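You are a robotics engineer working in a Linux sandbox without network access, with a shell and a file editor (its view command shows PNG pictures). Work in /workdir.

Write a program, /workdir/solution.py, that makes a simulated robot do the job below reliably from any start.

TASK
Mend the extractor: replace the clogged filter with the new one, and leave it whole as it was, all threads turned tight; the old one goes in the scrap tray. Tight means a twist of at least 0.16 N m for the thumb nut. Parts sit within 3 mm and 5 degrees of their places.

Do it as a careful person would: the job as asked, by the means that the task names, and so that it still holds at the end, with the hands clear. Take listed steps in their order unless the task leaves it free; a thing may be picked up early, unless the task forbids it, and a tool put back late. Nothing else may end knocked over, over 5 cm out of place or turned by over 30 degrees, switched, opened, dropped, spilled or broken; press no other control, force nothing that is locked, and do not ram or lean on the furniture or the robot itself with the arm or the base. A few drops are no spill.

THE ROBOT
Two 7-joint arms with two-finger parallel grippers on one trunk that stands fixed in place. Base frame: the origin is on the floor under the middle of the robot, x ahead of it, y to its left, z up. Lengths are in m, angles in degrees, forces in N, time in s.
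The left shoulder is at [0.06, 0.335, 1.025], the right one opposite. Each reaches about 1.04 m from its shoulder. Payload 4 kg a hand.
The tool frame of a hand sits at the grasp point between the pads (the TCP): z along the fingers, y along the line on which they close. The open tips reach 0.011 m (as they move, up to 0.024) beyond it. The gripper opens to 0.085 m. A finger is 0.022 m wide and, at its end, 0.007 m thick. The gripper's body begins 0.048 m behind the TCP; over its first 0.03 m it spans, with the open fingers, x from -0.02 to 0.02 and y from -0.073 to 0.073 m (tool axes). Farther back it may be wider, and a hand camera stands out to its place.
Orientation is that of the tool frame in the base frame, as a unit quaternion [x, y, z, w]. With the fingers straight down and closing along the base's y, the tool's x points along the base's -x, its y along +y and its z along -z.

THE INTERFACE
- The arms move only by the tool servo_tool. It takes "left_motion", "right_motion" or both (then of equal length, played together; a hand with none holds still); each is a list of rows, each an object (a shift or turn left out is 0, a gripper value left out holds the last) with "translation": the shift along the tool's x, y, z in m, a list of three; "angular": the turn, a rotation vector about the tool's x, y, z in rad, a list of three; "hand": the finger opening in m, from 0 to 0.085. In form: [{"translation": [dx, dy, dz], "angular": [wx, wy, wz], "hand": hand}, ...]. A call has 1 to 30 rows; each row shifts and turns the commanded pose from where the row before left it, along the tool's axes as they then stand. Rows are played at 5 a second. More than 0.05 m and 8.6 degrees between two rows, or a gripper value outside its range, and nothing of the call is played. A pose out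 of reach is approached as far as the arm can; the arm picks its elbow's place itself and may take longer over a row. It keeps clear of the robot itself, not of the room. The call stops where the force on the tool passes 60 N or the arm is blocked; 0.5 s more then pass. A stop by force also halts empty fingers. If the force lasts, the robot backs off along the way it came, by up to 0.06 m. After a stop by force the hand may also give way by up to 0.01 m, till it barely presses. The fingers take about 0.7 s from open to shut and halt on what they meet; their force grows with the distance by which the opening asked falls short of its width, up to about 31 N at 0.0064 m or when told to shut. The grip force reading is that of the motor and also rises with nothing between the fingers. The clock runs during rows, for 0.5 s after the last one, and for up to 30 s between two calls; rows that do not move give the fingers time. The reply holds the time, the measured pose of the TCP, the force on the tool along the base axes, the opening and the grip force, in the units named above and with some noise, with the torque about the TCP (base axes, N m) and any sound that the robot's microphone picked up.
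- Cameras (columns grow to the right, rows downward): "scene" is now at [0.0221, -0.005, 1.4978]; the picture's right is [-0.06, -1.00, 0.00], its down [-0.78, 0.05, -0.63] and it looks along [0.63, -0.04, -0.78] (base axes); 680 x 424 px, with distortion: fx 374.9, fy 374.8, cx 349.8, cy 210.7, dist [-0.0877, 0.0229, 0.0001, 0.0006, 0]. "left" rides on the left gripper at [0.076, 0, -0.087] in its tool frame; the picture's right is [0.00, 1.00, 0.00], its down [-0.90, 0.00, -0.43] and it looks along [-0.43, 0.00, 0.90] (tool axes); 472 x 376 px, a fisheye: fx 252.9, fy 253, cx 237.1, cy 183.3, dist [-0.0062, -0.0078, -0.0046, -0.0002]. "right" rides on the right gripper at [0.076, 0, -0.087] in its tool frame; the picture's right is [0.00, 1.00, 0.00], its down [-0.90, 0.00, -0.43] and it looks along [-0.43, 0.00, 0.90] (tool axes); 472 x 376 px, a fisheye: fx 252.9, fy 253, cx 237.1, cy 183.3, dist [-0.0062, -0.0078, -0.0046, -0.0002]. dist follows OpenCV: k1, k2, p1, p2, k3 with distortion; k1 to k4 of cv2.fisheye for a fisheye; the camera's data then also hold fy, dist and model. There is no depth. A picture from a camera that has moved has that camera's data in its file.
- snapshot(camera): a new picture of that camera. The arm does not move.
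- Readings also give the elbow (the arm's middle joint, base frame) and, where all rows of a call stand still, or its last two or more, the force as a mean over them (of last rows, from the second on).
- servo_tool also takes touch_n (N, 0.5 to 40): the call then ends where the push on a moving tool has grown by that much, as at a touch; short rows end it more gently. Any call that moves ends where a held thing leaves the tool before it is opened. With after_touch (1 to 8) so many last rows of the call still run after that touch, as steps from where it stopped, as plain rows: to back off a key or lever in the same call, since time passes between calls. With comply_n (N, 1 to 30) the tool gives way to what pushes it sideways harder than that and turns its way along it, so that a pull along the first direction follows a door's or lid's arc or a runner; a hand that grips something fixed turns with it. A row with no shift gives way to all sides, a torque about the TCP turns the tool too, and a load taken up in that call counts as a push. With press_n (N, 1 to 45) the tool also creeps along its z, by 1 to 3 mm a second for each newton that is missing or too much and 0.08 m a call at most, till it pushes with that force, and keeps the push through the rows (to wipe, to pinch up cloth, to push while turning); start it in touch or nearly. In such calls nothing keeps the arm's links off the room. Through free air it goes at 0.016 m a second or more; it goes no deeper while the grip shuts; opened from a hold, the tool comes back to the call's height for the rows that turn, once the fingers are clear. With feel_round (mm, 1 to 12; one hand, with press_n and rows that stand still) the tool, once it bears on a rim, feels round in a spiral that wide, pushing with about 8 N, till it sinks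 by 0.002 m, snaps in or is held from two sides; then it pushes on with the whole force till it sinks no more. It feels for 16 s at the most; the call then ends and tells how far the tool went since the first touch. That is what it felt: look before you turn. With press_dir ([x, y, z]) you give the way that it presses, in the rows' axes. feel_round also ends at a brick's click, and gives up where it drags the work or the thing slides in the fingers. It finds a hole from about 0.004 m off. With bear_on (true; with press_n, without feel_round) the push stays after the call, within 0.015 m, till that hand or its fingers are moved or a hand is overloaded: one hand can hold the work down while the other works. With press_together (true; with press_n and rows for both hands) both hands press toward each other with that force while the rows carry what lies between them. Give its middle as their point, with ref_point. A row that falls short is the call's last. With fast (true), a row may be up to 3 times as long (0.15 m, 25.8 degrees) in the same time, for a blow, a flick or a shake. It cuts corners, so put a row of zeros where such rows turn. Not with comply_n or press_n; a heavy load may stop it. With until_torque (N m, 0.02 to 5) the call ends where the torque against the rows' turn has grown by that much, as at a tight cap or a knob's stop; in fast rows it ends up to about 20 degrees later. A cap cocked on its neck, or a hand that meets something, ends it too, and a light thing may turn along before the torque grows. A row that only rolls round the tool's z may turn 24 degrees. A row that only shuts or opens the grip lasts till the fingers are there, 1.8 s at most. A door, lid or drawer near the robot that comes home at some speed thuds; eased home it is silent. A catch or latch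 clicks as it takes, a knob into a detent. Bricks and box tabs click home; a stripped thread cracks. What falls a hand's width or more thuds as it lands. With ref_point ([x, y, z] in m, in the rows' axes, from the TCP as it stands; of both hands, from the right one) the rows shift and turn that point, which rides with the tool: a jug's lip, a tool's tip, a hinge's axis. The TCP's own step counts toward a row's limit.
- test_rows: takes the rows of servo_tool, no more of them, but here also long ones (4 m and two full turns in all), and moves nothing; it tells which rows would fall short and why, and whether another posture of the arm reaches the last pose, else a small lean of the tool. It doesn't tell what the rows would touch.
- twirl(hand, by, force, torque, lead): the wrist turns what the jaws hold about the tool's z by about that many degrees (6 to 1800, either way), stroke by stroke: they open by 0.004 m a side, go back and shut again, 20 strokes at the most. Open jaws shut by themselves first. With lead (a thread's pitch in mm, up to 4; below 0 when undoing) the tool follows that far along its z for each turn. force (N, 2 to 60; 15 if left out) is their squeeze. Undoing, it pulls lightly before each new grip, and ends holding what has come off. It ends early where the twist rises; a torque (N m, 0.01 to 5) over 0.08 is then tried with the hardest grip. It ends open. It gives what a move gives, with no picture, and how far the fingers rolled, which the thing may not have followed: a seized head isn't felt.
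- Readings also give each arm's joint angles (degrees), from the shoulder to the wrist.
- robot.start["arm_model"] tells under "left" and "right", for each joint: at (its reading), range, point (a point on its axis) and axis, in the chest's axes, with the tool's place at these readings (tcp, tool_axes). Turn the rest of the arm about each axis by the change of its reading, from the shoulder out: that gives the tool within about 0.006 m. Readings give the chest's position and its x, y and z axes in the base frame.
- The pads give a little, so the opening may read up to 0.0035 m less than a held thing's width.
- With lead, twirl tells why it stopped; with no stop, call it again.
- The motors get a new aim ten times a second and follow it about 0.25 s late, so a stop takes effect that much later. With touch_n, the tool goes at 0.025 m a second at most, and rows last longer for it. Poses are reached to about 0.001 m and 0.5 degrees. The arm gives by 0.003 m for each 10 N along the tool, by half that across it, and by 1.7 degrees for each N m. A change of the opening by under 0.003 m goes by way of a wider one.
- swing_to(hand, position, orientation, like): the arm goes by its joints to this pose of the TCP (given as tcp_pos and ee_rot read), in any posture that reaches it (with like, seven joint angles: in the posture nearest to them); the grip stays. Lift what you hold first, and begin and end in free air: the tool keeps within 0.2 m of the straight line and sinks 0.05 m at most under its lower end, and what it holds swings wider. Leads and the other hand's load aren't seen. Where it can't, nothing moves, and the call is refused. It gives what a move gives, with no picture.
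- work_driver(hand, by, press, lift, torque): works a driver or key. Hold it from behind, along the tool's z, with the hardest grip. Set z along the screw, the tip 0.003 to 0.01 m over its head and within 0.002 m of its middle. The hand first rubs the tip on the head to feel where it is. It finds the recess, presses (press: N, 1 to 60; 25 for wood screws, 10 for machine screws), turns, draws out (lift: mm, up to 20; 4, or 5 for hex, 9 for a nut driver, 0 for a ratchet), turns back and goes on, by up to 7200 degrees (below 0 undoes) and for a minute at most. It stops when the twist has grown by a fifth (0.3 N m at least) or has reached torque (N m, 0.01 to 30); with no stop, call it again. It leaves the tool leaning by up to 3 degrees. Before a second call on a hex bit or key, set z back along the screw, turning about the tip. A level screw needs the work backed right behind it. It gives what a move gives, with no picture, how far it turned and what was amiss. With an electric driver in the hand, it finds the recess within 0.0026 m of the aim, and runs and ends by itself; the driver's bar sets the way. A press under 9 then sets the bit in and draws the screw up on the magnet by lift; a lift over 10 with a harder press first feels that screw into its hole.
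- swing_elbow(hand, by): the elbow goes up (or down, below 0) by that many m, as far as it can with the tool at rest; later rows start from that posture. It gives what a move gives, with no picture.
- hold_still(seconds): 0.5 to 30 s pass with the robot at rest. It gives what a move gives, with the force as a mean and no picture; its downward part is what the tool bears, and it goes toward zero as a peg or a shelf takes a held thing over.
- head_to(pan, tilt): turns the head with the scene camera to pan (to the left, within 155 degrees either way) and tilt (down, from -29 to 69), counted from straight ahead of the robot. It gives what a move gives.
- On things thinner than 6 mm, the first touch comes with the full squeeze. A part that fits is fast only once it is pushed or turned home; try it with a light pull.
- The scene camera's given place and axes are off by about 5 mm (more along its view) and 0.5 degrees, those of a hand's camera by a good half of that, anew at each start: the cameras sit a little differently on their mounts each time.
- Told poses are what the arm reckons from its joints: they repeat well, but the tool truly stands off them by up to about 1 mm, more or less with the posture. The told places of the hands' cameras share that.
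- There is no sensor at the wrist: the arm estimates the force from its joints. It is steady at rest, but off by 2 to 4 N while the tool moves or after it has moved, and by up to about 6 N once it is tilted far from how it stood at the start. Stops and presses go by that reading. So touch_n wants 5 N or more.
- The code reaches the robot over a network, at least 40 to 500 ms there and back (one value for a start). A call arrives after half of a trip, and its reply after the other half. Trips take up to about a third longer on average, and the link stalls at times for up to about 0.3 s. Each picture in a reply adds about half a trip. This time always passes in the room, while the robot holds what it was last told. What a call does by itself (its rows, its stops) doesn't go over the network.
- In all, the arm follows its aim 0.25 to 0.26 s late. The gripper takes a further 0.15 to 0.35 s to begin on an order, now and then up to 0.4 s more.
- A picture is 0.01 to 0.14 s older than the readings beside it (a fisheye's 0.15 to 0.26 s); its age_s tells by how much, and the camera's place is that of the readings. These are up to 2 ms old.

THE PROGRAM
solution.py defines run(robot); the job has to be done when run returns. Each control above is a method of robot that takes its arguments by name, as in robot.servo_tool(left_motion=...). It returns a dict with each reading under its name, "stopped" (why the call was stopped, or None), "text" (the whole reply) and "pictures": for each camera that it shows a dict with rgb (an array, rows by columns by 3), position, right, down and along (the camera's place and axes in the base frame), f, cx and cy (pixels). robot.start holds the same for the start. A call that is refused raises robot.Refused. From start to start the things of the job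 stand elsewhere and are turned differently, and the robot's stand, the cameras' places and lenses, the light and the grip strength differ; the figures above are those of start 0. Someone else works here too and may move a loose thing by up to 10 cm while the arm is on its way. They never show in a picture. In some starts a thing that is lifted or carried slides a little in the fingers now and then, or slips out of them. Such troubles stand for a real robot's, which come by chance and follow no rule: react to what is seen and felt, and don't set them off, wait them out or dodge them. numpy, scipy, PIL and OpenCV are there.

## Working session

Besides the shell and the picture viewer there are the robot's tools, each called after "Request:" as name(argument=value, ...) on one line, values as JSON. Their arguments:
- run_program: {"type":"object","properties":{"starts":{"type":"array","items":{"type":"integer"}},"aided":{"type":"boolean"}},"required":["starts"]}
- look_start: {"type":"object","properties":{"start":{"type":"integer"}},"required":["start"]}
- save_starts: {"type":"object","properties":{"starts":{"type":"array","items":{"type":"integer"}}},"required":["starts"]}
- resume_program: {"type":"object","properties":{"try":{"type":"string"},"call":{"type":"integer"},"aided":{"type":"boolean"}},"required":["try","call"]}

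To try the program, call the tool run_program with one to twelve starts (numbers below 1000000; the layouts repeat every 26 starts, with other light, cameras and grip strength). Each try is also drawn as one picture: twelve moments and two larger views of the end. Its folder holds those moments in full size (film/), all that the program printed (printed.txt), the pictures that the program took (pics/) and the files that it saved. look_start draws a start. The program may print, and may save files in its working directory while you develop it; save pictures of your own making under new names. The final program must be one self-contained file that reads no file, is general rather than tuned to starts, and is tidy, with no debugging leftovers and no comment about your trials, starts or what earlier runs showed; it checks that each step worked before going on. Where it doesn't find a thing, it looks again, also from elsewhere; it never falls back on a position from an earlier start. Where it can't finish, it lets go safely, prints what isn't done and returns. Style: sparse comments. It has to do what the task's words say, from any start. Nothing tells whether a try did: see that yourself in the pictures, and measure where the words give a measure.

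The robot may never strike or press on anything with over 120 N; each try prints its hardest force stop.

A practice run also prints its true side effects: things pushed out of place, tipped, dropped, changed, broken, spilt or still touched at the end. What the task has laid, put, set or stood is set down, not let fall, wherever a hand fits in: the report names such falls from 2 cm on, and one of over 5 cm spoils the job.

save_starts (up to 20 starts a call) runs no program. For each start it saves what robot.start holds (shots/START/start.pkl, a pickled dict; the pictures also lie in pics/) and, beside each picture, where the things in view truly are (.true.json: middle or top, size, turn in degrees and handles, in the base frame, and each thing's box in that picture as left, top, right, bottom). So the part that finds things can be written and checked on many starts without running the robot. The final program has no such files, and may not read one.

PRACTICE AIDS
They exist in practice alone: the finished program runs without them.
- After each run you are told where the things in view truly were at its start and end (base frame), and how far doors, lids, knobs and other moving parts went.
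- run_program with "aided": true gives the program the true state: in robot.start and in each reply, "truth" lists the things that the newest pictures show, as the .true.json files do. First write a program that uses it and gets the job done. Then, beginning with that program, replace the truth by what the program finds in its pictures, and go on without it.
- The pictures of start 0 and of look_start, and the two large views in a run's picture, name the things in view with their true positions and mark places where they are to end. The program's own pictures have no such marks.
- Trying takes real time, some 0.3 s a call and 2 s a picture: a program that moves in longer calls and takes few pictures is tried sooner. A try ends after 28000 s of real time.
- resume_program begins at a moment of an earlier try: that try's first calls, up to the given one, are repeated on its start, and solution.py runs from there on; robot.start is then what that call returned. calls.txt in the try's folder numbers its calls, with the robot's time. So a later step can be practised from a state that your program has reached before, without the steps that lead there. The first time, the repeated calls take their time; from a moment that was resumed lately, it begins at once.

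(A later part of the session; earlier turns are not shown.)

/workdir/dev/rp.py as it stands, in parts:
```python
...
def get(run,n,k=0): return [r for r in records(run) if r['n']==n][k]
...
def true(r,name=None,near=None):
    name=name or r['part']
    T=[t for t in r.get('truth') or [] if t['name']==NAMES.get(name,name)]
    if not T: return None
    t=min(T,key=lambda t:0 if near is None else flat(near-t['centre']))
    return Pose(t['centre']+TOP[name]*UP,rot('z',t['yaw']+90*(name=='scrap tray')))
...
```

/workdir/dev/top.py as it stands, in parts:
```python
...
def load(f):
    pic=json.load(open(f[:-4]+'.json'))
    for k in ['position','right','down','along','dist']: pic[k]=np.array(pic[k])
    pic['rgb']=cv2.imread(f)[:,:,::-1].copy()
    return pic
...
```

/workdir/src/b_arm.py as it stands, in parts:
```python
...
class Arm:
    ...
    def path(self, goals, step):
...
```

View /workdir/runs/036_start325/film.png

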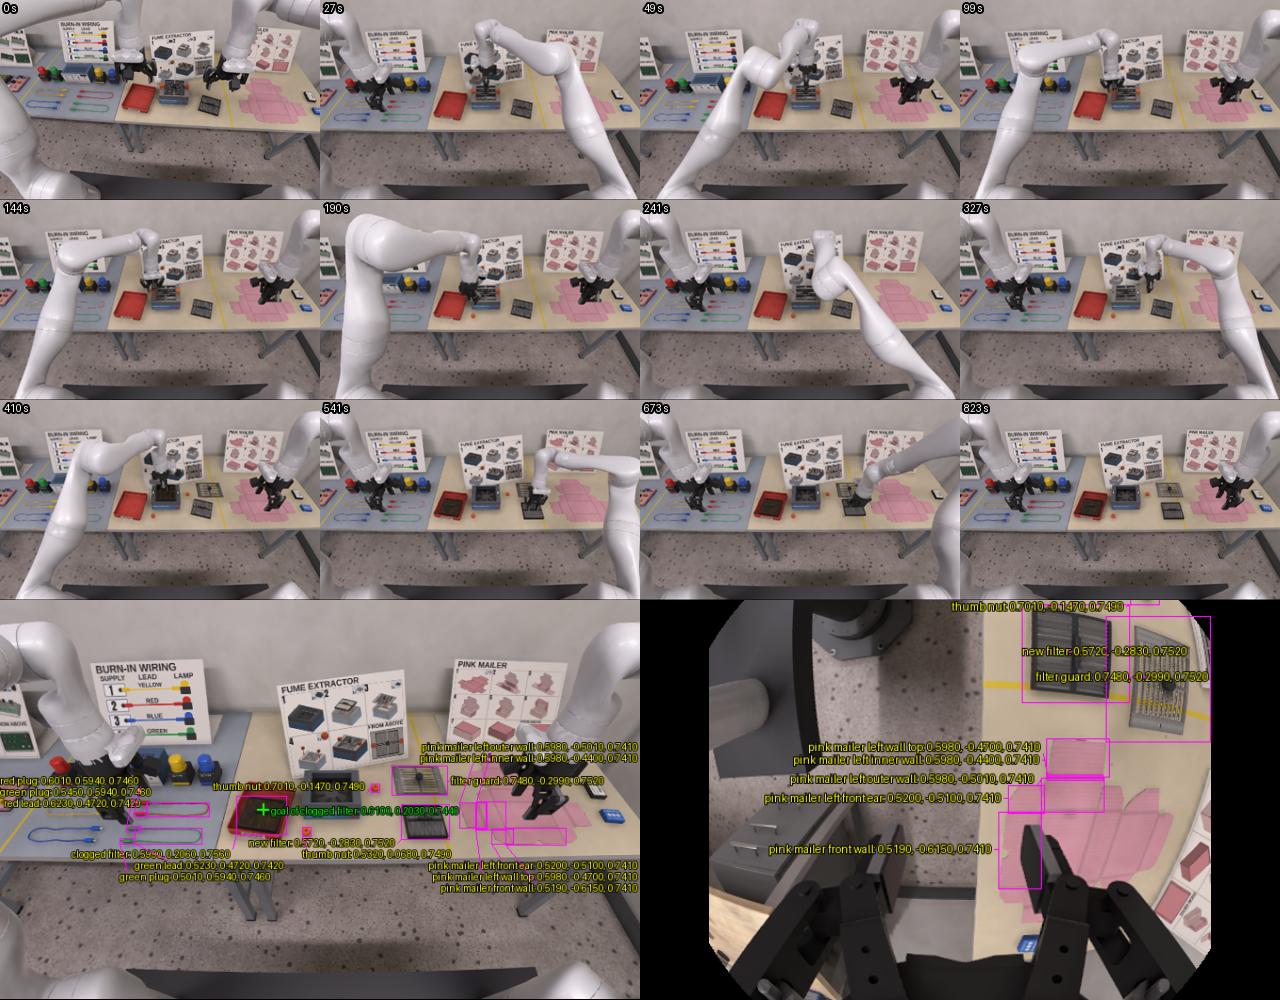

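```bash
cd /workdir && wc -l runs/036_start325/calls.txt && sed -n 205,330p runs/036_start325/calls.txt | cut -c1-170
```

```text
371 runs/036_start325/calls.txt
205 501.4 s servo_tool
206 502.3 s servo_tool
207 502.5 s snapshot
208 504.9 s servo_tool
209 507.5 s servo_tool
210 508.4 s servo_tool
211 508.6 s snapshot
212 510.3 s servo_tool
213 513.2 s servo_tool
214 514.5 s hold_still
215 515.9 s servo_tool
216 518.2 s servo_tool
217 521.5 s servo_tool
218 522.5 s servo_tool
219 522.7 s snapshot
220 528.0 s servo_tool
221 533.1 s servo_tool
222 534.0 s servo_tool
223 534.3 s snapshot
224 536.4 s servo_tool
225 539.0 s servo_tool
226 541.0 s servo_tool
227 543.5 s servo_tool
228 544.5 s servo_tool
229 544.7 s snapshot
230 546.3 s servo_tool
231 547.4 s servo_tool
232 547.6 s snapshot
233 549.2 s servo_tool
234 552.2 s servo_tool
235 553.5 s hold_still
236 554.8 s servo_tool
237 557.2 s servo_tool
238 560.5 s servo_tool
239 561.4 s servo_tool
240 561.6 s snapshot
241 567.0 s servo_tool
242 572.1 s servo_tool
243 573.1 s servo_tool
244 573.3 s snapshot
245 575.4 s servo_tool
246 578.0 s servo_tool
247 580.0 s servo_tool
248 582.5 s servo_tool
249 583.5 s servo_tool
250 583.7 s snapshot
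251 585.3 s servo_tool
252 586.3 s servo_tool
253 586.5 s snapshot
254 588.1 s servo_tool
255 591.0 s servo_tool
256 592.4 s hold_still
257 593.7 s servo_tool
258 596.0 s servo_tool
259 599.4 s servo_tool
260 600.3 s servo_tool
261 600.5 s snapshot
262 605.8 s servo_tool
263 610.9 s servo_tool
264 611.8 s servo_tool
265 612.1 s snapshot
266 614.1 s servo_tool
267 616.7 s servo_tool
268 618.5 s servo_tool
269 621.0 s servo_tool
270 622.0 s servo_tool
271 622.2 s snapshot
272 623.8 s servo_tool
273 624.7 s servo_tool
274 625.0 s snapshot
275 626.6 s servo_tool
276 629.6 s servo_tool
277 630.9 s hold_still
278 632.5 s servo_tool
279 634.8 s servo_tool
280 638.1 s servo_tool
281 639.0 s servo_tool
282 639.3 s snapshot
283 644.4 s servo_tool
284 649.5 s servo_tool
285 650.5 s servo_tool
286 650.7 s snapshot
287 652.8 s servo_tool
288 654.1 s servo_tool
289 655.5 s servo_tool
290 658.0 s servo_tool
291 660.0 s servo_tool
292 662.6 s servo_tool
293 663.5 s servo_tool
294 663.7 s snapshot
295 666.2 s servo_tool
296 672.7 s servo_tool
297 673.6 s servo_tool
298 673.9 s snapshot
299 675.5 s servo_tool
300 678.3 s servo_tool
301 679.6 s hold_still
302 681.1 s servo_tool
303 683.5 s servo_tool
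304 686.8 s servo_tool
305 687.7 s servo_tool
306 687.9 s snapshot
307 693.0 s servo_tool
308 698.1 s servo_tool
309 699.0 s servo_tool
310 699.3 s snapshot
311 701.4 s servo_tool
312 702.8 s servo_tool
313 704.1 s servo_tool
314 705.4 s servo_tool
315 707.9 s servo_tool
316 710.0 s servo_tool
317 712.5 s servo_tool
318 713.5 s servo_tool
319 713.7 s snapshot
320 716.7 s servo_tool
321 718.0 s hold_still
322 719.3 s servo_tool
323 722.6 s servo_tool
324 723.6 s servo_tool
325 723.8 s snapshot
326 738.2 s servo_tool
327 743.3 s servo_tool
328 744.2 s servo_tool
329 744.5 s snapshot
330 746.6 s servo_tool
```

```bash
cd /workdir && python3 - <<'E'
from PIL import Image, ImageDraw
import glob, json, numpy as np
fs=[f for f in sorted(glob.glob('runs/036_start325/pics/*.png')) if 214<=int(f.split('/')[-1][:3])<=330]
print(len(fs))
cols=5
W,H=378,300
im=Image.new('RGB',(cols*W,H*((len(fs)+cols-1)//cols)))
for i,f in enumerate(fs):
    a=Image.open(f).convert('RGB').resize((W,H))
    ImageDraw.Draw(a).text((5,5),f.split('/')[-1],fill=(255,255,0))
    im.paste(a,((i%cols)*W,(i//cols)*H))
    j=json.load(open(f[:-4]+'.json'))
    print(f.split('/')[-1], np.round(j['position'],3), np.round(j['along'],2), np.round(j['right'],2))
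im.save('dev/m.png')
E
```

```text
22
214_right.png [ 0.591 -0.202  0.998] [-0.   -0.27 -0.96] [ 1.  0. -0.]
217_right.png [ 0.755 -0.109  0.998] [-0.   -0.27 -0.96] [ 1.  0. -0.]
221_scene.png [0.023 0.    1.499] [ 0.64  0.   -0.77] [ 0. -1.  0.]
224_right.png [ 0.591 -0.202  0.999] [ 0.   -0.27 -0.96] [1. 0. 0.]
228_right.png [ 0.539 -0.208  0.899] [ 0.19 -0.06 -0.98] [ 0.29  0.96 -0.  ]
234_right.png [ 0.49  -0.265  0.898] [ 0.19 -0.05 -0.98] [0.29 0.96 0.  ]
243_right.png [ 0.49  -0.265  0.91 ] [ 0.19 -0.05 -0.98] [0.28 0.96 0.  ]
247_right.png [ 0.522 -0.282  0.916] [ 0.2   0.   -0.98] [0.01 1.   0.  ]
256_right.png [ 0.571 -0.261  0.998] [ 0.   -0.26 -0.96] [1. 0. 0.]
260_right.png [ 0.521 -0.281  0.898] [ 0.2  -0.   -0.98] [ 0.  1. -0.]
267_right.png [ 0.521 -0.282  0.91 ] [ 0.2   0.   -0.98] [0.   1.   0.01]
270_right.png [ 0.522 -0.283  0.916] [ 0.19  0.   -0.98] [0.   1.   0.01]
278_right.png [ 0.572 -0.26   0.998] [-0.   -0.27 -0.96] [ 1.  0. -0.]
283_right.png [ 0.621 -0.28   0.899] [-0.2   0.   -0.98] [ 0.01 -1.   -0.  ]
289_right.png [ 0.623 -0.281  0.909] [-0.2   0.   -0.98] [ 0. -1. -0.]
292_right.png [ 0.622 -0.282  0.914] [-0.21  0.   -0.98] [ 0. -1. -0.]
300_right.png [ 0.571 -0.26   0.999] [ 0.   -0.26 -0.96] [ 1. -0.  0.]
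305_right.png [ 0.622 -0.281  0.898] [-0.2  -0.01 -0.98] [ 0.   -1.    0.01]
311_right.png [ 0.622 -0.282  0.91 ] [-0.2   0.   -0.98] [ 0.01 -1.   -0.  ]
314_right.png [ 0.621 -0.282  0.915] [-0.2   0.   -0.98] [ 0.01 -1.   -0.  ]
323_right.png [ 0.572 -0.26   0.998] [ 0.   -0.27 -0.96] [1. 0. 0.]
327_right.png [ 0.522 -0.28   0.898] [ 0.2  -0.   -0.98] [ 0.  1. -0.]
```

View /workdir/dev/m.png

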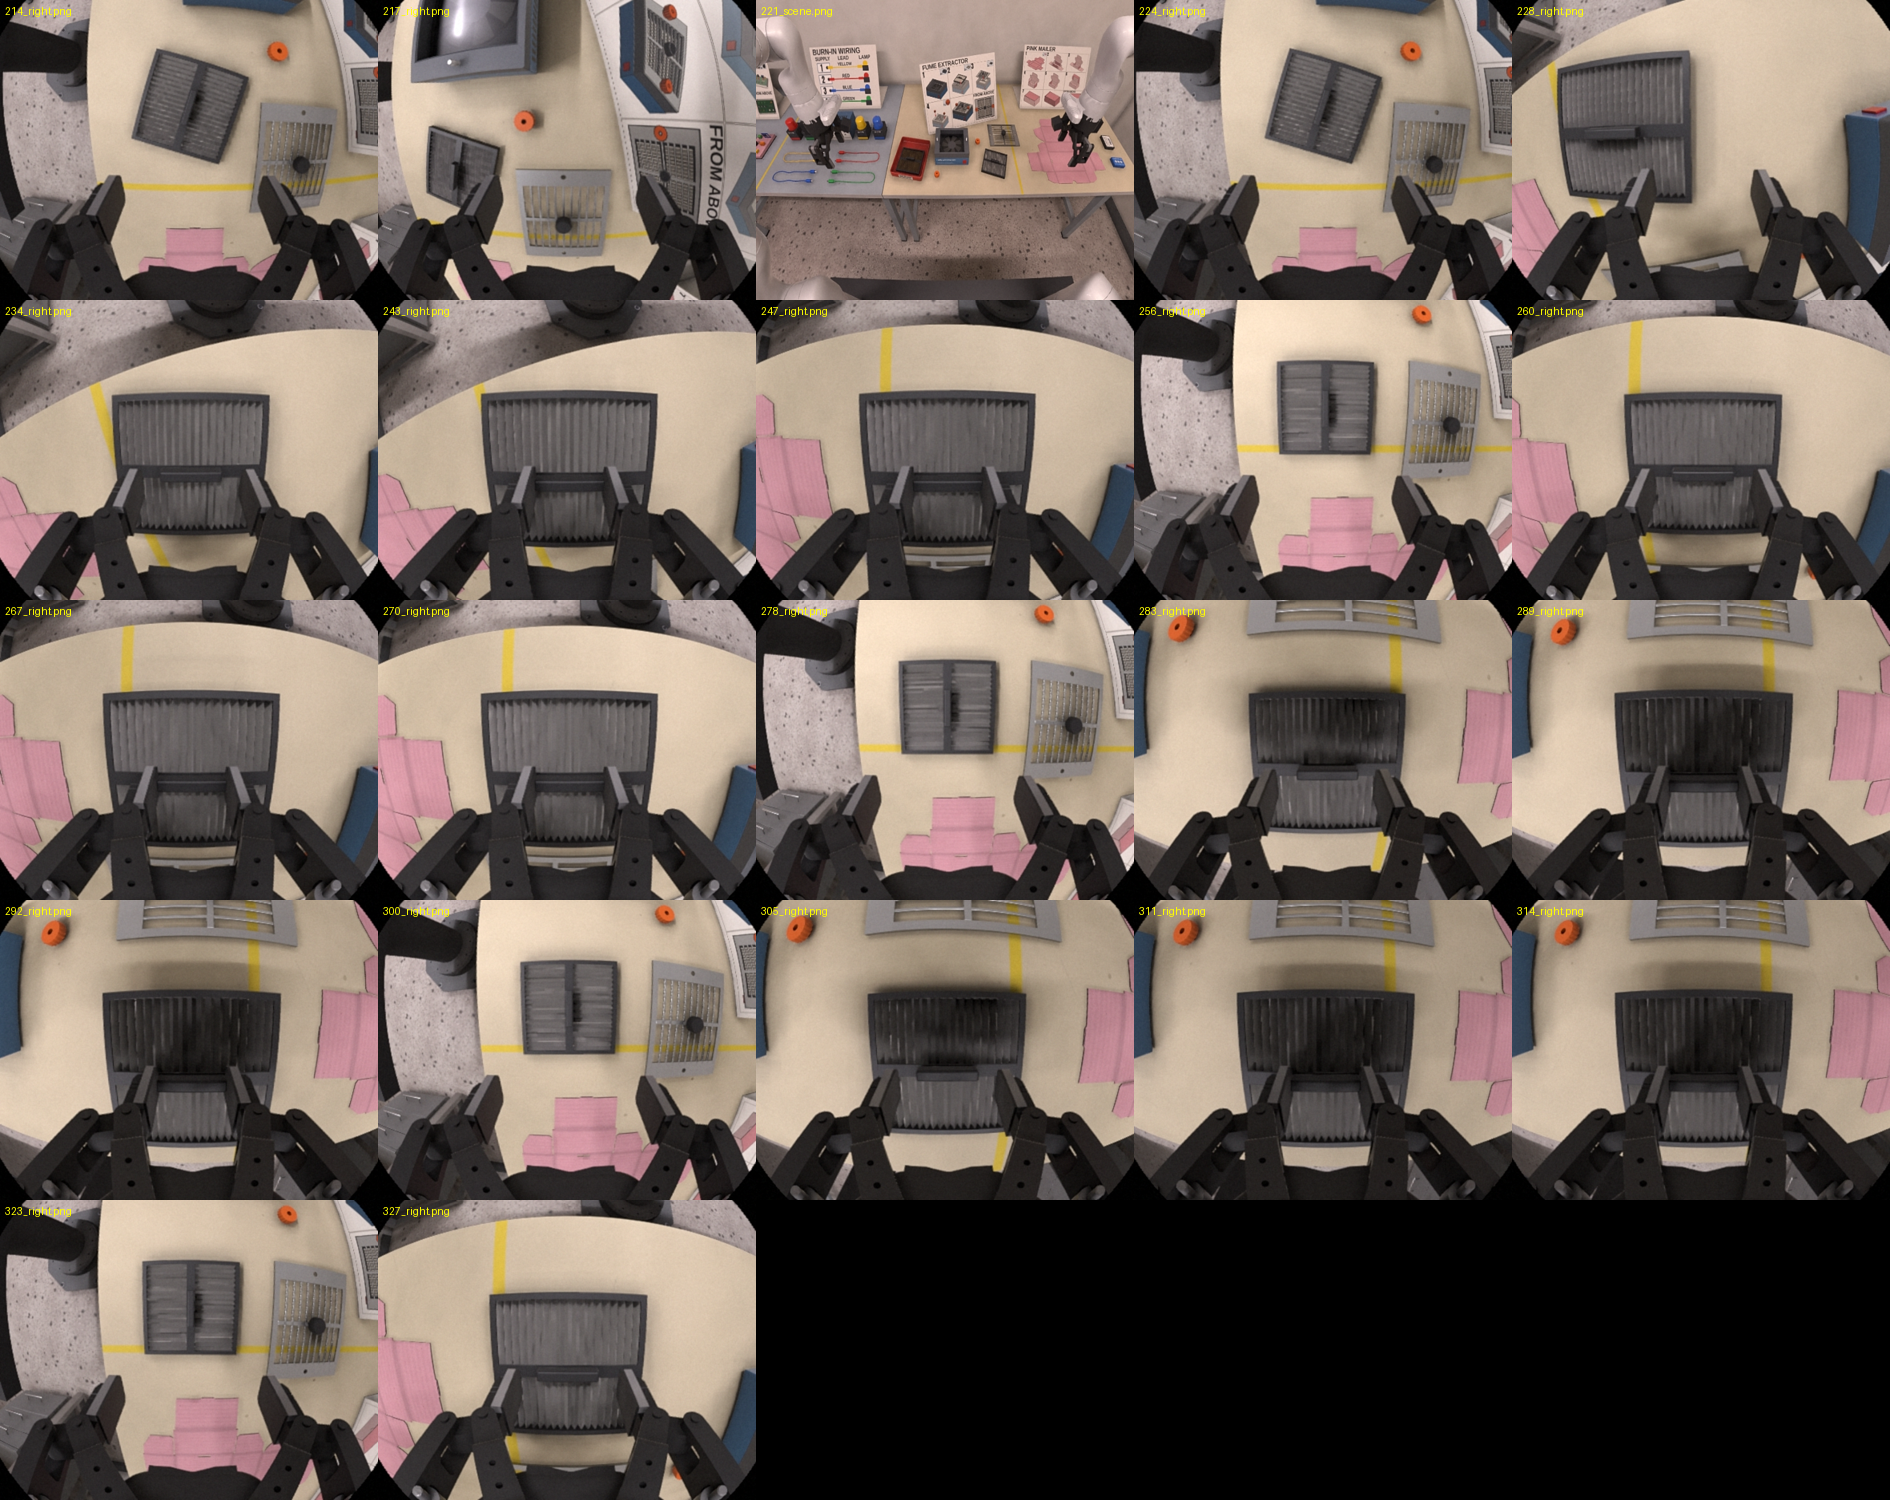

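```bash
cd /workdir && cat src/b_arm.py && cat src/z_debug.py && cat build.sh && cat dev/rp.py
```

```text
# ---------------------------------------------------------------- an arm
# Poses of a hand are those of its fingertips.

TIP = Pose([0, 0, 0.024])
WRIST = 0.3335
REACH = 0.727
POSTURE = [-10, 25, -45, 83, 17, 82]
WIDE = 0.085
STILL = {}
SHUT = {'hand': 0.0}


class Setback(Exception):
    """A step went wrong; it may be tried again."""


def down(yaw, lean=0.0):
    """Fingers down; a lean tips the wrist away from the camera's side."""
    return rot('z', yaw) @ rot('y', 180 + lean)


def roll(degrees, sink=0.0):
    n = max(1, int(np.ceil(abs(degrees) / 23.5)))
    return [{'angular': [0, 0, float(np.radians(degrees)) / n], 'translation': [0, 0, sink / n]}] * n


def hand_points(gap):
    """Outermost points of the fingers, the gripper's body and its camera."""
    blocks = [(0, 0.011, gap / 2 + 0.007, 0), (0, 0.011, gap / 2 + 0.014, -0.02),
              (0, 0.018, gap / 2 + 0.035, -0.045), (0, 0.02, 0.073, -0.072),
              (0, 0.045, 0.06, -0.105), (0.076, 0.024, 0.024, -0.095)]
    return np.vstack([grid((x - hx, x, x + hx), (-hy, -gap / 2, gap / 2, hy), z) for x, hx, hy, z in blocks])


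class Arm:
    def __init__(self, robot, side):
        self.robot, self.side = robot, side
        self.sign = 1 if side == 'left' else -1
        self.work_yaw, self.middle_yaw = 90 * self.sign, 150 * self.sign
        self.shoulder = np.add(robot.start['chest position'], [0.06, 0.335 * self.sign, 0])
        self.load = self.held = self.grasped = self.width = self.view = self.hold_view = None
        self.cramped = np.abs(np.subtract(robot.start[side + '_joint angles'][:6], POSTURE)).max() > 60
        self.note(robot.start)
        self.camera_axes = self.tip.R.T @ View(robot.start['pictures'][side]).camera.R
        self.camera_place = self.tip.inv() @ robot.start['pictures'][side]['position']

    def note(self, reply):
        turn = Rotation.from_quat(reply[self.side + '_ee_rot']).as_matrix()
        self.tip = Pose(reply[self.side + '_tcp_pos'], turn) @ TIP
        self.yaw = self.heading(turn, self.middle_yaw - self.sign * reply[self.side + '_joint angles'][6])
        self.gap = reply[self.side + '_finger_gap']
        return reply['stopped']

    def heading(self, R, about=None):
        """The hand's yaw, counted from the middle of the wrist's range unless told otherwise."""
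        about = self.middle_yaw if about is None else about
        return about + wrap(np.degrees(np.arctan2(-R[0, 1], R[1, 1])) - about)

    def overreach(self, pose):
        return np.linalg.norm(pose @ [0, 0, -WRIST] - self.shoulder) - REACH

    def reaches(self, points, margin=0.03):
        """Which points of the bench the upright hand gets to."""
        return np.linalg.norm(points[..., :2] - self.shoulder[:2], axis=-1) < REACH - margin

    def drawn_in(self, pose, slack=0.0):
        """The pose, brought toward the shoulder if it is out of reach."""
        out = pose @ [0, 0, -WRIST] - self.shoulder
        excess = flat(out) - np.sqrt((REACH + slack) ** 2 - out[2] ** 2)
        return pose.moved(-max(excess, 0) * out * [1, 1, 0] / flat(out))

    def path(self, goals, step):
        poses, a = [self.tip], self.yaw
        for goal in goals:
            start, b = poses[-1], self.heading(goal.R, a)
            if abs(b - a) > 20:
                b = self.heading(goal.R)
            base = rot('z', -a) @ start.R
            swing = to_vec(base.T @ rot('z', -b) @ goal.R)
            turn = abs(b - a) + np.degrees(np.linalg.norm(swing))
            n = int(np.ceil(max(np.linalg.norm(goal.p - start.p) / step, turn / 8, 1)))
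            for t in np.arange(1, n + 1) / n:
                R = rot('z', a + t * (b - a)) @ base @ from_vec(t * swing)
                poses.append(self.drawn_in(Pose(start.p + t * (goal.p - start.p), R), 0.007))
            a = b
        return poses + poses[-1:]

    def play(self, rows, **until):
        """Play rows. Tells whether a stop that was asked for came; any other is a setback."""
        stopped = self.note(self.robot.servo_tool(**{self.side + '_motion': rows}, **until))
        if self.load:
            self.check_load(stopped)
        if stopped and not until:
            raise Setback(f'the {self.side} arm was stopped: {stopped}')
        return bool(stopped)

    def check_load(self, wait):
        if wait:
            self.note(self.robot.hold_still(seconds=0.6))
        if self.gap < 0.5 * self.width:
            part, self.load = self.load, None
            part.pose, part.fell = self.tip @ self.held, True
            raise Setback(f'the {part.name} slipped out of the fingers')

    def go(self, *goals, step=0.035, hand=None, **until):
        poses = self.path(goals, step)
        changes = [TIP @ a.inv() @ b @ TIP.inv() for a, b in zip(poses, poses[1:])]
        rows = [{'translation': c.p.tolist(), 'angular': to_vec(c.R).tolist()} for c in changes]
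        if hand is not None:
            rows[0]['hand'] = hand
        for i in range(0, len(rows), 30):
            if self.play(rows[i:i + 30], **until):
                return True
            miss = self.tip.inv() @ poses[min(i + 30, len(rows))]
            if np.linalg.norm(miss.p) > 0.012 or miss.angle > 7:
                self.cramped = True
                raise Setback(f'the {self.side} arm does not get where it should')
        return False

    def uncramp(self, goal):
        """Lift the hand and the elbow and go to a pose, if possible with the joints far from their ends."""
        with suppress(Setback):
            self.go(self.tip.moved(max(0.97 - self.tip.p[2], 0) * UP), step=0.02)
        self.cramped = False
        with suppress(self.robot.Refused):
            self.note(self.robot.swing_elbow(hand=self.side, by=0.2))
        like = [*POSTURE, 150 - abs(self.heading(goal.R))]
        try:
            self.note(self.robot.swing_to(hand=self.side, position=(goal @ TIP.inv()).p.tolist(), like=like,
                                          orientation=Rotation.from_matrix(goal.R).as_quat().tolist()))
        except self.robot.Refused:
            self.go(Pose([*self.tip.p[:2], max(self.tip.p[2], 0.97)], down(self.yaw)), goal, step=0.025)

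    def settle(self, goal, within=0.0005):
        """Reach a pose closely. Tiny steps are not followed, so each try ends with a dip."""
        for _ in range(3):
            miss = goal.p - self.tip.p
            if flat(miss) < within and abs(miss[2]) < 2 * within and (self.tip.inv() @ goal).angle < 700 * within:
                return
            self.go(goal.moved(0.0025 * UP), goal, step=0.02)
        if np.linalg.norm(goal.p - self.tip.p) > 0.003:
            raise Setback(f'the {self.side} hand does not get where it should')

    def feel_down(self, z, force=6):
        """Sink to the height z or to a firm touch; tells how far above z the fingertips end."""
        for _ in range(3):
            before = self.tip.p[2]
            goal = self.tip.moved((z - before) * UP)
            touched = self.go(goal, step=0.0025, touch_n=force)
            if not touched or self.tip.p[2] - z < 0.0055 or before - self.tip.p[2] < 0.0015:
                break
        return self.tip.p[2] - z

    def grip(self, width):
        self.play([{'hand': width}])

    def twirl(self, by, torque):
        """Turn a nut further on; tells whether the twist rose to the torque."""
        stopped = self.note(self.robot.twirl(hand=self.side, by=by, force=30, torque=torque, lead=1000 * PITCH))
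        return 'torque' in (stopped or '')

    def look(self):
        self.play([STILL])
        self.view = view = View(self.robot.snapshot(camera=self.side)['pictures'][self.side])
        view.camera.p = self.tip.p + view.camera.R @ self.camera_axes.T @ self.camera_place
        return view


import pickle, sys, traceback
_LOG = open('log.txt', 'w'); _S = {'t': 0, 'n': 0, 'truth': None, 'k': 0}
def _w(*a): print('%6.1f #%d' % (_S['t'], _S['n']), *a, file=_LOG, flush=True)
def _mm(p): return np.round(np.asarray(p) * 1000, 1).tolist()
def _ps(p): return 'None' if p is None else '%s y%.1f t%.1f' % (_mm(p.p), p.yaw, p.tilt)
class _Robot:
    def __init__(s, r): s.r = r; s.start = r.start; s.Refused = r.Refused
    def __getattr__(s, name):
        def f(**kw):
            _S['n'] += 1
            if _S['t'] > 3500: raise SystemError('too long')
            rep = getattr(s.r, name)(**kw)
            _S['t'] = rep.get('clock', _S['t']); _S['truth'] = rep.get('truth') or _S['truth']
            if name != 'snapshot':
                side = kw.get('hand') or ('left' if 'left_motion' in kw else 'right' if 'right_motion' in kw else None)
                if side:
                    rows = kw.get(side + '_motion', [])
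                    if rows != [STILL]:
                        tip = Pose(rep[side + '_tcp_pos'], Rotation.from_quat(rep[side + '_ee_rot']).as_matrix()) @ TIP
                        _w('   ', name[:5], side[0], len(rows), {k: v for k, v in kw.items() if 'motion' not in k and k not in ('hand', 'press_dir')} or '', _mm(tip.p), 'q3,7', rep[side + '_joint angles'][2], rep[side + '_joint angles'][6], 'f', rep[side + '_contact_force'], 'tz', rep[side + '_torque'][2], 'gap', rep[side + '_finger_gap'], rep[side + '_grip_force'], (rep['stopped'] or '').replace('the force on the tool changed by as much as was asked', 'touch').split('; the commanded')[0], [(k, v) for k, v in rep.items() if not k.startswith(('left_', 'right_', 'chest', 'head', 'text', 'stopped', 'clock', 'truth', 'pictures', 'left joints', 'right joints', 'stops so'))] or '')
            return rep
        return f
_NAMES = {'extractor': 'fume extractor', 'guard': 'filter guard'}
_TOP = {'extractor': 0.031, 'guard': -0.008, 'clogged filter': 0.0, 'new filter': 0.0, 'thumb nut': 0.009, 'scrap tray': 0.015}
def _err(part, pose):
    T = [t for t in _S['truth'] or [] if t['name'] == _NAMES.get(part.name, part.name)]
    if not T or pose is None: return ''
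    t = min(T, key=lambda t: flat(pose.p - t['centre']))
    return 'ERR %s true yaw %s tilt %s' % (_mm(pose.p - t['centre'] - _TOP[part.name] * pose.R[:, 2]), t['yaw'], t.get('tilt'))
_fits = []
_fit0 = fit
def fit(*a, **k):
    f = _fit0(*a, **k); _fits.append(f); return f
def _dump(tag, view, **k):
    pickle.dump(dict(n=_S['n'], p=view.camera.p, R=view.camera.R, **k), open('views.pkl', 'ab'))
_sight0 = Job.sight
def _sight(s, view, part, middle, half, *more):
    state = dict(parts=[(None if q.pose is None else (q.pose.p, q.pose.R), q.fell, getattr(q, 'on_stud', None)) for q in s.parts], index=s.parts.index(part), args=(middle, half, *more), open=np.packbits(view.open > 0), truth=_S['truth'])
    n0 = len(_fits) if _S['k'] else 0; del _fits[n0:]; _S['k'] += 1
    try: pose = _sight0(s, view, part, middle, half, *more)
    finally: _S['k'] -= 1
    top = sorted(_fits, key=lambda f: -f.score); mine = [f for f in _fits if pose is not None and np.allclose(f.pose.p, pose.p)]
    _w('  sight', part.name, _ps(pose), ['%.2f/%.2f' % (f.score, f.seen) for f in mine[:1]], 'others', ['%.2f' % f.score for f in top if pose is None or flat(f.pose.p - pose.p) > 0.002 or abs(wrap(f.pose.yaw - pose.yaw, 180)) > 5][:2], len(_fits), _err(part, pose))
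    if _S['k']: del _fits[n0:]
    _dump('sight', view, part=part.name, last=None if part.pose is None else (part.pose.p, part.pose.R), table=s.table, got=None if pose is None else (pose.p, pose.R), **state)
    return pose
Job.sight = _sight
_hold0 = Job.measure_hold
def _hold(s, arm):
    view = arm.view
    del _fits[:]; before = arm.tip @ arm.held
    _dump('hold', view, part=arm.load.name, tip=(arm.tip.p, arm.tip.R), held=(arm.held.p, arm.held.R), gap=arm.gap, truth=_S['truth'])
    try: _hold0(s, arm)
    finally:
        now = arm.tip @ arm.held
        _w('  hold', arm.load.name, 'change', _mm((now.p - before.p) @ arm.tip.R), np.round(np.degrees(to_vec(now.R @ before.R.T) @ arm.tip.R), 1).tolist(), '%.2f' % max(f.score for f in _fits), len(_fits), _ps(now), _err(arm.load, now))
Job.measure_hold = _hold
_kept0 = Job.pleats_kept
_corr0 = np.corrcoef
def _kept(s, arm):
    _dump('hold', arm.view, part=arm.load.name, tip=(arm.tip.p, arm.tip.R), held=(arm.held.p, arm.held.R), gap=arm.gap, truth=_S['truth'])
    m = []
    def corr(*a): c = _corr0(*a); m.append(c[0, 1]); return c
    np.corrcoef = corr
    k = _kept0(s, arm); np.corrcoef = _corr0
    _w('  pleats', k, np.round(m[8:11], 2), 'max %.2f' % max(m), _ps(arm.tip @ arm.held), _err(arm.load, arm.tip @ arm.held))
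    return k
Job.pleats_kept = _kept
def _trace(name):
    f0 = getattr(Job, name)
    def f(s, *a, **k):
        _w(name, *[getattr(x, 'name', None) or getattr(x, 'side', None) or (_ps(x) if isinstance(x, Pose) else '') for x in a])
        try: r = f0(s, *a, **k)
        except Exception as e:
            if not getattr(e, 'told', 0): _w('!!', name, repr(e)); e.told = 1
            raise
        if name == 'calibrate': _w('  camera', _mm(a[0].camera_place), 'table', s.table, 'shift', _mm(s.scene_shift), _ps(s.guard.pose))
        if name in ('nut_rise',): _w('  ->', name, r)
        return r
    setattr(Job, name, f)
for _n in 'survey calibrate feel_level locate pick take_up release hover set_down fit_onto unscrew tighten nut_rise recover find_nut'.split(): _trace(_n)
_run0 = run
def run(robot):
    try: _run0(_Robot(robot))
    except Exception: _w(traceback.format_exc()); raise
#!/bin/bash
cd /workdir; cat src/a_vision.py src/b_arm.py src/c_job.py > dev/sol.py
grep -v DBG dev/sol.py > solution.py; [ "$1" = final ] || cat src/z_debug.py >> solution.py
python -m py_compile solution.py && wc -l solution.py
import sys,pickle,glob,os; sys.path[:0]=['dev']
import sol
from sol import *
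from t1 import draw,mont,fmt
from top import load
def records(run):
    d=glob.glob(f'runs/{run}')[0]
    snaps=[int(l.split()[0]) for l in open(d+'/calls.txt') if l.strip().endswith('snapshot')]
    pics=[f for f in sorted(glob.glob(d+'/pics/*.png')) if not os.path.basename(f).startswith('000')]
    m=dict(zip(snaps,pics)); out=[]
    with open(d+'/views.pkl','rb') as f:
        while True:
            try: r=pickle.load(f)
            except EOFError: break
            r['file']=m[max(k for k in m if k<=r['n'])]; out.append(r)
    return out
def view(r,gap=None):
    v=View(load(r['file'])); v.camera=Pose(r['p'],r['R'])
    if 'open' in r: v.open=np.float32(np.unpackbits(r['open']).reshape(v.open.shape))
    elif gap: v=v.without_fingers(gap)
    return v
def get(run,n,k=0): return [r for r in records(run) if r['n']==n][k]
def crop(v,model,pose,sc=4,h=45):
    im=draw(v,model,pose,sc); c=(v.project(pose.p)*sc).astype(int); h*=sc
    im=cv2.copyMakeBorder(im,h,h,h,h,0); return im[c[1]:c[1]+2*h,c[0]:c[0]+2*h]
class Fake:
    Refused=RuntimeError
    start=pickle.load(open('shots/0/start.pkl','rb'))
NAMES = {'extractor': 'fume extractor', 'guard': 'filter guard'}
TOP = {'extractor': 0.031, 'guard': -0.008, 'clogged filter': 0.0, 'new filter': 0.0, 'thumb nut': 0.009, 'scrap tray': 0.015}
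def true(r,name=None,near=None):
    name=name or r['part']
    T=[t for t in r.get('truth') or [] if t['name']==NAMES.get(name,name)]
    if not T: return None
    t=min(T,key=lambda t:0 if near is None else flat(near-t['centre']))
    return Pose(t['centre']+TOP[name]*UP,rot('z',t['yaw']+90*(name=='scrap tray')))
def job(r):
    j=Job(Fake); j.table=r['table']
    for q,(pose,fell,on) in zip(j.parts,r['parts']):
        q.pose=pose and Pose(*pose); q.fell=fell
        if on is not None: q.on_stud=on
    return j,j.parts[r['index']]
```

Request:
save_starts(starts=[325])

```text
shots/325: start.pkl, pics/000_scene.true.json, pics/000_right.true.json, pics/000_left.true.json
```

```bash
cd /workdir && sed -n 1,140p src/a_vision.py
```

```text
"""Replace the clogged filter of the fume extractor and put it together again."""
from collections import namedtuple
from contextlib import suppress
from copy import copy

import cv2
import numpy as np
from scipy.spatial.transform import Rotation

UP = np.array([0.0, 0.0, 1.0])

# The extractor's measures (m).
HOUSING_HEIGHT = 0.078
GUARD_THICKNESS = 0.004
NUT_HEIGHT = 0.018
NUT_RADIUS = 0.0122
DISC = 0.0123
COLLAR = 0.008
STUD = 0.073
THREAD = 0.006
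PITCH = 0.001
FILTER_SINK = 0.014
RECESS_DEPTH = 0.026
TRAY_DEPTH = 0.026


# ---------------------------------------------------------------- geometry

def rot(axis, degrees):
    return Rotation.from_euler(axis, degrees, degrees=True).as_matrix()


def from_vec(vector):
    return Rotation.from_rotvec(vector).as_matrix()


def to_vec(matrix):
    return Rotation.from_matrix(matrix).as_rotvec()


def wrap(degrees, period=360):
    return (degrees + period / 2) % period - period / 2


def flat(vector):
    return float(np.hypot(vector[0], vector[1]))


class Pose:
    def __init__(self, p, R=np.eye(3)):
        self.p, self.R = np.array(p, float), R

    def __matmul__(self, other):
        if isinstance(other, Pose):
            return Pose(self @ other.p, self.R @ other.R)
        return np.asarray(other, float) @ self.R.T + self.p

    def inv(self):
        return Pose(-self.p @ self.R, self.R.T)

    def moved(self, by):
        return Pose(self.p + by, self.R)

    def nudged(self, twist):
        return self @ Pose(twist[:3], from_vec(twist[3:]))

    def level(self, z):
        return Pose([self.p[0], self.p[1], z], rot('z', self.yaw))

    def turned(self, degrees):
        return Pose(self.p, self.R @ rot('z', degrees))

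    def swivelled(self, degrees):
        return Pose(self.p, rot('z', degrees) @ self.R)

    def facing_like(self, other):
        """This pose or its half turn, whichever is nearer to the other."""
        return self.turned(180) if other and abs(wrap(self.yaw - other.yaw)) > 90 else self

    @property
    def yaw(self):
        return float(np.degrees(np.arctan2(self.R[1, 0] - self.R[0, 1], self.R[0, 0] + self.R[1, 1])))

    @property
    def angle(self):
        return float(np.degrees(np.linalg.norm(to_vec(self.R))))

    @property
    def tilt(self):
        return float(np.degrees(np.arccos(np.clip(self.R[2, 2], -1, 1))))


# ---------------------------------------------------------------- pictures

class View:
    """A picture, its camera and the pixels that show the room."""

    def __init__(self, picture):
        self.lens = picture
        self.rgb = np.array(picture['rgb'], np.float32)
        self.rgb *= max(175 / (np.percentile(self.rgb.mean(-1), 90) + 1), 1)
        axes = np.column_stack([picture[k] for k in ('right', 'down', 'along')])
        self.camera = Pose(picture['position'], Rotation.from_matrix(axes).as_matrix())
        self.fisheye = picture.get('model') == 'fisheye'
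        self.open = np.zeros(self.rgb.shape[:2], np.float32)
        self.open[2:-2, 2:-2] = 1

    def without_fingers(self, gap):
        v, u = np.indices(self.open.shape)
        u, v = u - self.lens['cx'], v - self.lens['cy']
        outline = np.interp(np.abs(u) - 1000 * gap, [-9, -8, 24, 50, 92, 200], [140, 17, 17, 62, 67, 127])
        view = copy(self)
        view.open = self.open * ((v < outline) & (np.hypot(u, v) < 268))
        return view

    def without(self, points):
        hull = cv2.convexHull(np.clip(self.project(points), -2000, 2000).astype(np.int32))
        view = copy(self)
        view.open = cv2.polylines(cv2.fillConvexPoly(self.open.copy(), hull, 0), [hull], True, 0, 8)
        return view

    def seen_from(self, frame):
        view = copy(self)
        view.camera = frame.inv() @ self.camera
        return view

    def project(self, points):
        x, y, z = np.moveaxis(self.camera.inv() @ points, -1, 0)
        lens, k = self.lens, self.lens['dist']
        if self.fisheye:
            r = np.hypot(x, y) + 1e-12
            t = np.minimum(np.arctan2(r, z), 1.45)
            s = t * np.polyval([k[3], k[2], k[1], k[0], 1], t * t) / r
            u, v = x * s, y * s
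        else:
            a, b = x / np.maximum(z, 1e-3), y / np.maximum(z, 1e-3)
            r2 = np.minimum(a * a + b * b, 3)
            s = np.polyval([k[4], k[1], k[0], 1], r2)
            u = a * s + 2 * k[2] * a * b + k[3] * (r2 + 2 * a * a)
            v = b * s + 2 * k[3] * a * b + k[2] * (r2 + 2 * b * b)
```

```bash
cd /workdir && cat > dev/t50.py <<'E'
import sys,json,glob; sys.path[:0]=['dev']
from rp import *
for s in sorted(int(d.split('/')[1]) for d in glob.glob('shots/*')):
    T=json.load(open(f'shots/{s}/pics/000_scene.true.json'))
    if isinstance(T,dict): T=T.get('things',T)
    d={t['name']:t for t in T}
    if 'fume extractor' not in d: print(s,'-'); continue
    h=d['fume extractor']
    print(s,s%26,{k:(v.get('centre'),v.get('yaw')) for k,v in d.items() if k in('fume extractor','new filter','scrap tray')})
E
python dev/t50.py
```

```text
0 0 {'new filter': ([0.57, -0.232, 0.752], 46.0), 'scrap tray': ([0.607, 0.272, 0.755], -86.0), 'fume extractor': ([0.648, 0.045, 0.787], -90.0)}
1 1 {'new filter': ([0.613, -0.253, 0.752], 132.0), 'scrap tray': ([0.594, 0.245, 0.755], -77.0), 'fume extractor': ([0.648, 0.045, 0.787], -90.0)}
2 2 {'new filter': ([0.706, -0.274, 0.752], 174.0), 'fume extractor': ([0.698, -0.055, 0.787], -90.0), 'scrap tray': ([0.71, 0.158, 0.755], -96.0)}
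3 3 {'new filter': ([0.611, -0.206, 0.752], 24.0), 'scrap tray': ([0.651, 0.186, 0.755], -82.0), 'fume extractor': ([0.698, -0.005, 0.787], -90.0)}
4 4 {'new filter': ([0.71, -0.299, 0.752], -6.0), 'scrap tray': ([0.629, 0.15, 0.755], -87.0), 'fume extractor': ([0.698, -0.055, 0.787], -90.0)}
5 5 {'new filter': ([0.768, -0.233, 0.752], -75.0), 'fume extractor': ([0.648, -0.005, 0.787], -90.0), 'scrap tray': ([0.605, 0.22, 0.755], -93.0)}
6 6 {'new filter': ([0.631, -0.26, 0.752], -149.0), 'scrap tray': ([0.684, 0.213, 0.755], -85.0), 'fume extractor': ([0.698, -0.005, 0.787], -90.0)}
7 7 {'new filter': ([0.75, -0.286, 0.752], 127.0), 'fume extractor': ([0.698, -0.055, 0.787], -90.0)}
8 -
9 9 {'new filter': ([0.603, -0.299, 0.752], 10.0), 'scrap tray': ([0.687, 0.148, 0.755], -85.0), 'fume extractor': ([0.648, -0.055, 0.787], -90.0)}
10 10 {'new filter': ([0.644, -0.257, 0.752], -132.0), 'scrap tray': ([0.576, 0.166, 0.755], -89.0), 'fume extractor': ([0.648, -0.055, 0.787], -90.0)}
11 11 {'new filter': ([0.587, -0.255, 0.752], 91.0), 'fume extractor': ([0.598, 0.045, 0.787], -90.0), 'scrap tray': ([0.683, 0.256, 0.755], -97.0)}
12 12 {'new filter': ([0.641, -0.327, 0.752], -80.0), 'scrap tray': ([0.577, 0.078, 0.755], -92.0), 'fume extractor': ([0.598, -0.105, 0.787], -90.0)}
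13 13 {'new filter': ([0.588, -0.224, 0.752], 73.0), 'scrap tray': ([0.61, 0.203, 0.755], -100.0), 'fume extractor': ([0.648, -0.005, 0.787], -90.0)}
14 14 {'new filter': ([0.693, -0.258, 0.752], -148.0), 'scrap tray': ([0.679, 0.134, 0.755], -93.0), 'fume extractor': ([0.698, -0.055, 0.787], -90.0)}
15 15 {'new filter': ([0.718, -0.3, 0.752], -130.0), 'fume extractor': ([0.698, -0.055, 0.787], -90.0), 'scrap tray': ([0.632, 0.147, 0.755], -94.0)}
16 16 {'new filter': ([0.714, -0.141, 0.752], 9.0), 'scrap tray': ([0.635, 0.276, 0.755], -91.0), 'fume extractor': ([0.698, 0.095, 0.787], -90.0)}
17 17 {'new filter': ([0.704, -0.318, 0.752], 125.0), 'fume extractor': ([0.698, -0.005, 0.787], -90.0), 'scrap tray': ([0.731, 0.188, 0.755], -89.0)}
18 18 {'new filter': ([0.618, -0.256, 0.752], -129.0), 'scrap tray': ([0.578, 0.173, 0.755], -89.0), 'fume extractor': ([0.648, -0.055, 0.787], -90.0)}
19 19 {'new filter': ([0.552, -0.275, 0.752], 64.0), 'scrap tray': ([0.614, 0.221, 0.755], -90.0), 'fume extractor': ([0.598, -0.005, 0.787], -90.0)}
20 20 {'new filter': ([0.593, -0.23, 0.752], -35.0), 'scrap tray': ([0.601, 0.204, 0.755], -79.0), 'fume extractor': ([0.648, -0.005, 0.787], -90.0)}
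21 21 {'new filter': ([0.557, -0.276, 0.752], -35.0), 'fume extractor': ([0.598, -0.055, 0.787], -90.0), 'scrap tray': ([0.589, 0.173, 0.755], -88.0)}
22 22 {'new filter': ([0.759, -0.212, 0.752], 140.0), 'fume extractor': ([0.698, 0.045, 0.787], -90.0), 'scrap tray': ([0.72, 0.242, 0.755], -101.0)}
23 23 {'new filter': ([0.715, -0.133, 0.752], 107.0), 'scrap tray': ([0.641, 0.321, 0.755], -93.0), 'fume extractor': ([0.698, 0.095, 0.787], -90.0)}
24 24 {'new filter': ([0.664, -0.253, 0.752], 35.0), 'fume extractor': ([0.648, -0.005, 0.787], -90.0), 'scrap tray': ([0.603, 0.192, 0.755], -97.0)}
25 25 {'new filter': ([0.736, -0.309, 0.752], 88.0), 'scrap tray': ([0.673, 0.096, 0.755], -95.0), 'fume extractor': ([0.698, -0.105, 0.787], -90.0)}
104 0 {'new filter': ([0.57, -0.232, 0.752], 46.0), 'scrap tray': ([0.608, 0.272, 0.755], -86.0), 'fume extractor': ([0.648, 0.045, 0.787], -90.0)}
200 18 {'new filter': ([0.618, -0.256, 0.752], -129.0), 'fume extractor': ([0.648, -0.055, 0.787], -90.0), 'scrap tray': ([0.578, 0.173, 0.755], -89.0)}
201 19 {'new filter': ([0.552, -0.275, 0.752], 64.0), 'fume extractor': ([0.598, -0.005, 0.787], -90.0), 'scrap tray': ([0.614, 0.221, 0.755], -90.0)}
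202 20 {'new filter': ([0.593, -0.23, 0.752], -35.0), 'scrap tray': ([0.601, 0.204, 0.755], -79.0), 'fume extractor': ([0.648, -0.005, 0.787], -90.0)}
203 21 {'new filter': ([0.557, -0.276, 0.752], -35.0), 'fume extractor': ([0.598, -0.055, 0.787], -90.0), 'scrap tray': ([0.589, 0.173, 0.755], -88.0)}
204 -
205 23 {'new filter': ([0.715, -0.133, 0.752], 107.0), 'scrap tray': ([0.641, 0.321, 0.755], -93.0), 'fume extractor': ([0.698, 0.095, 0.787], -90.0)}
206 24 {'new filter': ([0.664, -0.253, 0.752], 35.0), 'scrap tray': ([0.603, 0.192, 0.755], -97.0), 'fume extractor': ([0.648, -0.005, 0.787], -90.0)}
207 25 {'new filter': ([0.736, -0.309, 0.752], 88.0), 'fume extractor': ([0.698, -0.105, 0.787], -90.0), 'scrap tray': ([0.673, 0.096, 0.755], -95.0)}
208 0 {'new filter': ([0.57, -0.232, 0.752], 46.0), 'fume extractor': ([0.648, 0.045, 0.787], -90.0), 'scrap tray': ([0.608, 0.272, 0.755], -86.0)}
209 1 {'new filter': ([0.613, -0.253, 0.752], 132.0), 'scrap tray': ([0.594, 0.246, 0.755], -77.0), 'fume extractor': ([0.648, 0.045, 0.787], -90.0)}
210 2 {'new filter': ([0.706, -0.274, 0.752], 174.0), 'scrap tray': ([0.71, 0.158, 0.755], -96.0), 'fume extractor': ([0.698, -0.055, 0.787], -90.0)}
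211 3 {'new filter': ([0.611, -0.206, 0.752], 24.0), 'fume extractor': ([0.698, -0.005, 0.787], -90.0), 'scrap tray': ([0.651, 0.186, 0.755], -82.0)}
212 -
213 5 {'new filter': ([0.768, -0.233, 0.752], -75.0), 'fume extractor': ([0.648, -0.005, 0.787], -90.0), 'scrap tray': ([0.605, 0.22, 0.755], -93.0)}
214 6 {'new filter': ([0.631, -0.26, 0.752], -149.0), 'scrap tray': ([0.684, 0.213, 0.755], -85.0), 'fume extractor': ([0.698, -0.005, 0.787], -90.0)}
215 7 {'new filter': ([0.75, -0.286, 0.752], 127.0), 'scrap tray': ([0.709, 0.152, 0.755], -104.0), 'fume extractor': ([0.698, -0.055, 0.787], -90.0)}
216 8 {'new filter': ([0.643, -0.341, 0.752], -37.0), 'fume extractor': ([0.698, -0.055, 0.787], -90.0), 'scrap tray': ([0.705, 0.133, 0.755], -89.0)}
217 9 {'new filter': ([0.603, -0.299, 0.752], 10.0), 'fume extractor': ([0.648, -0.055, 0.787], -90.0), 'scrap tray': ([0.687, 0.148, 0.755], -85.0)}
218 10 {'new filter': ([0.644, -0.257, 0.752], -132.0), 'scrap tray': ([0.576, 0.166, 0.755], -89.0), 'fume extractor': ([0.648, -0.055, 0.787], -90.0)}
325 13 {'new filter': ([0.588, -0.224, 0.752], 73.0), 'scrap tray': ([0.61, 0.203, 0.755], -100.0), 'fume extractor': ([0.648, -0.005, 0.787], -90.0)}
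```

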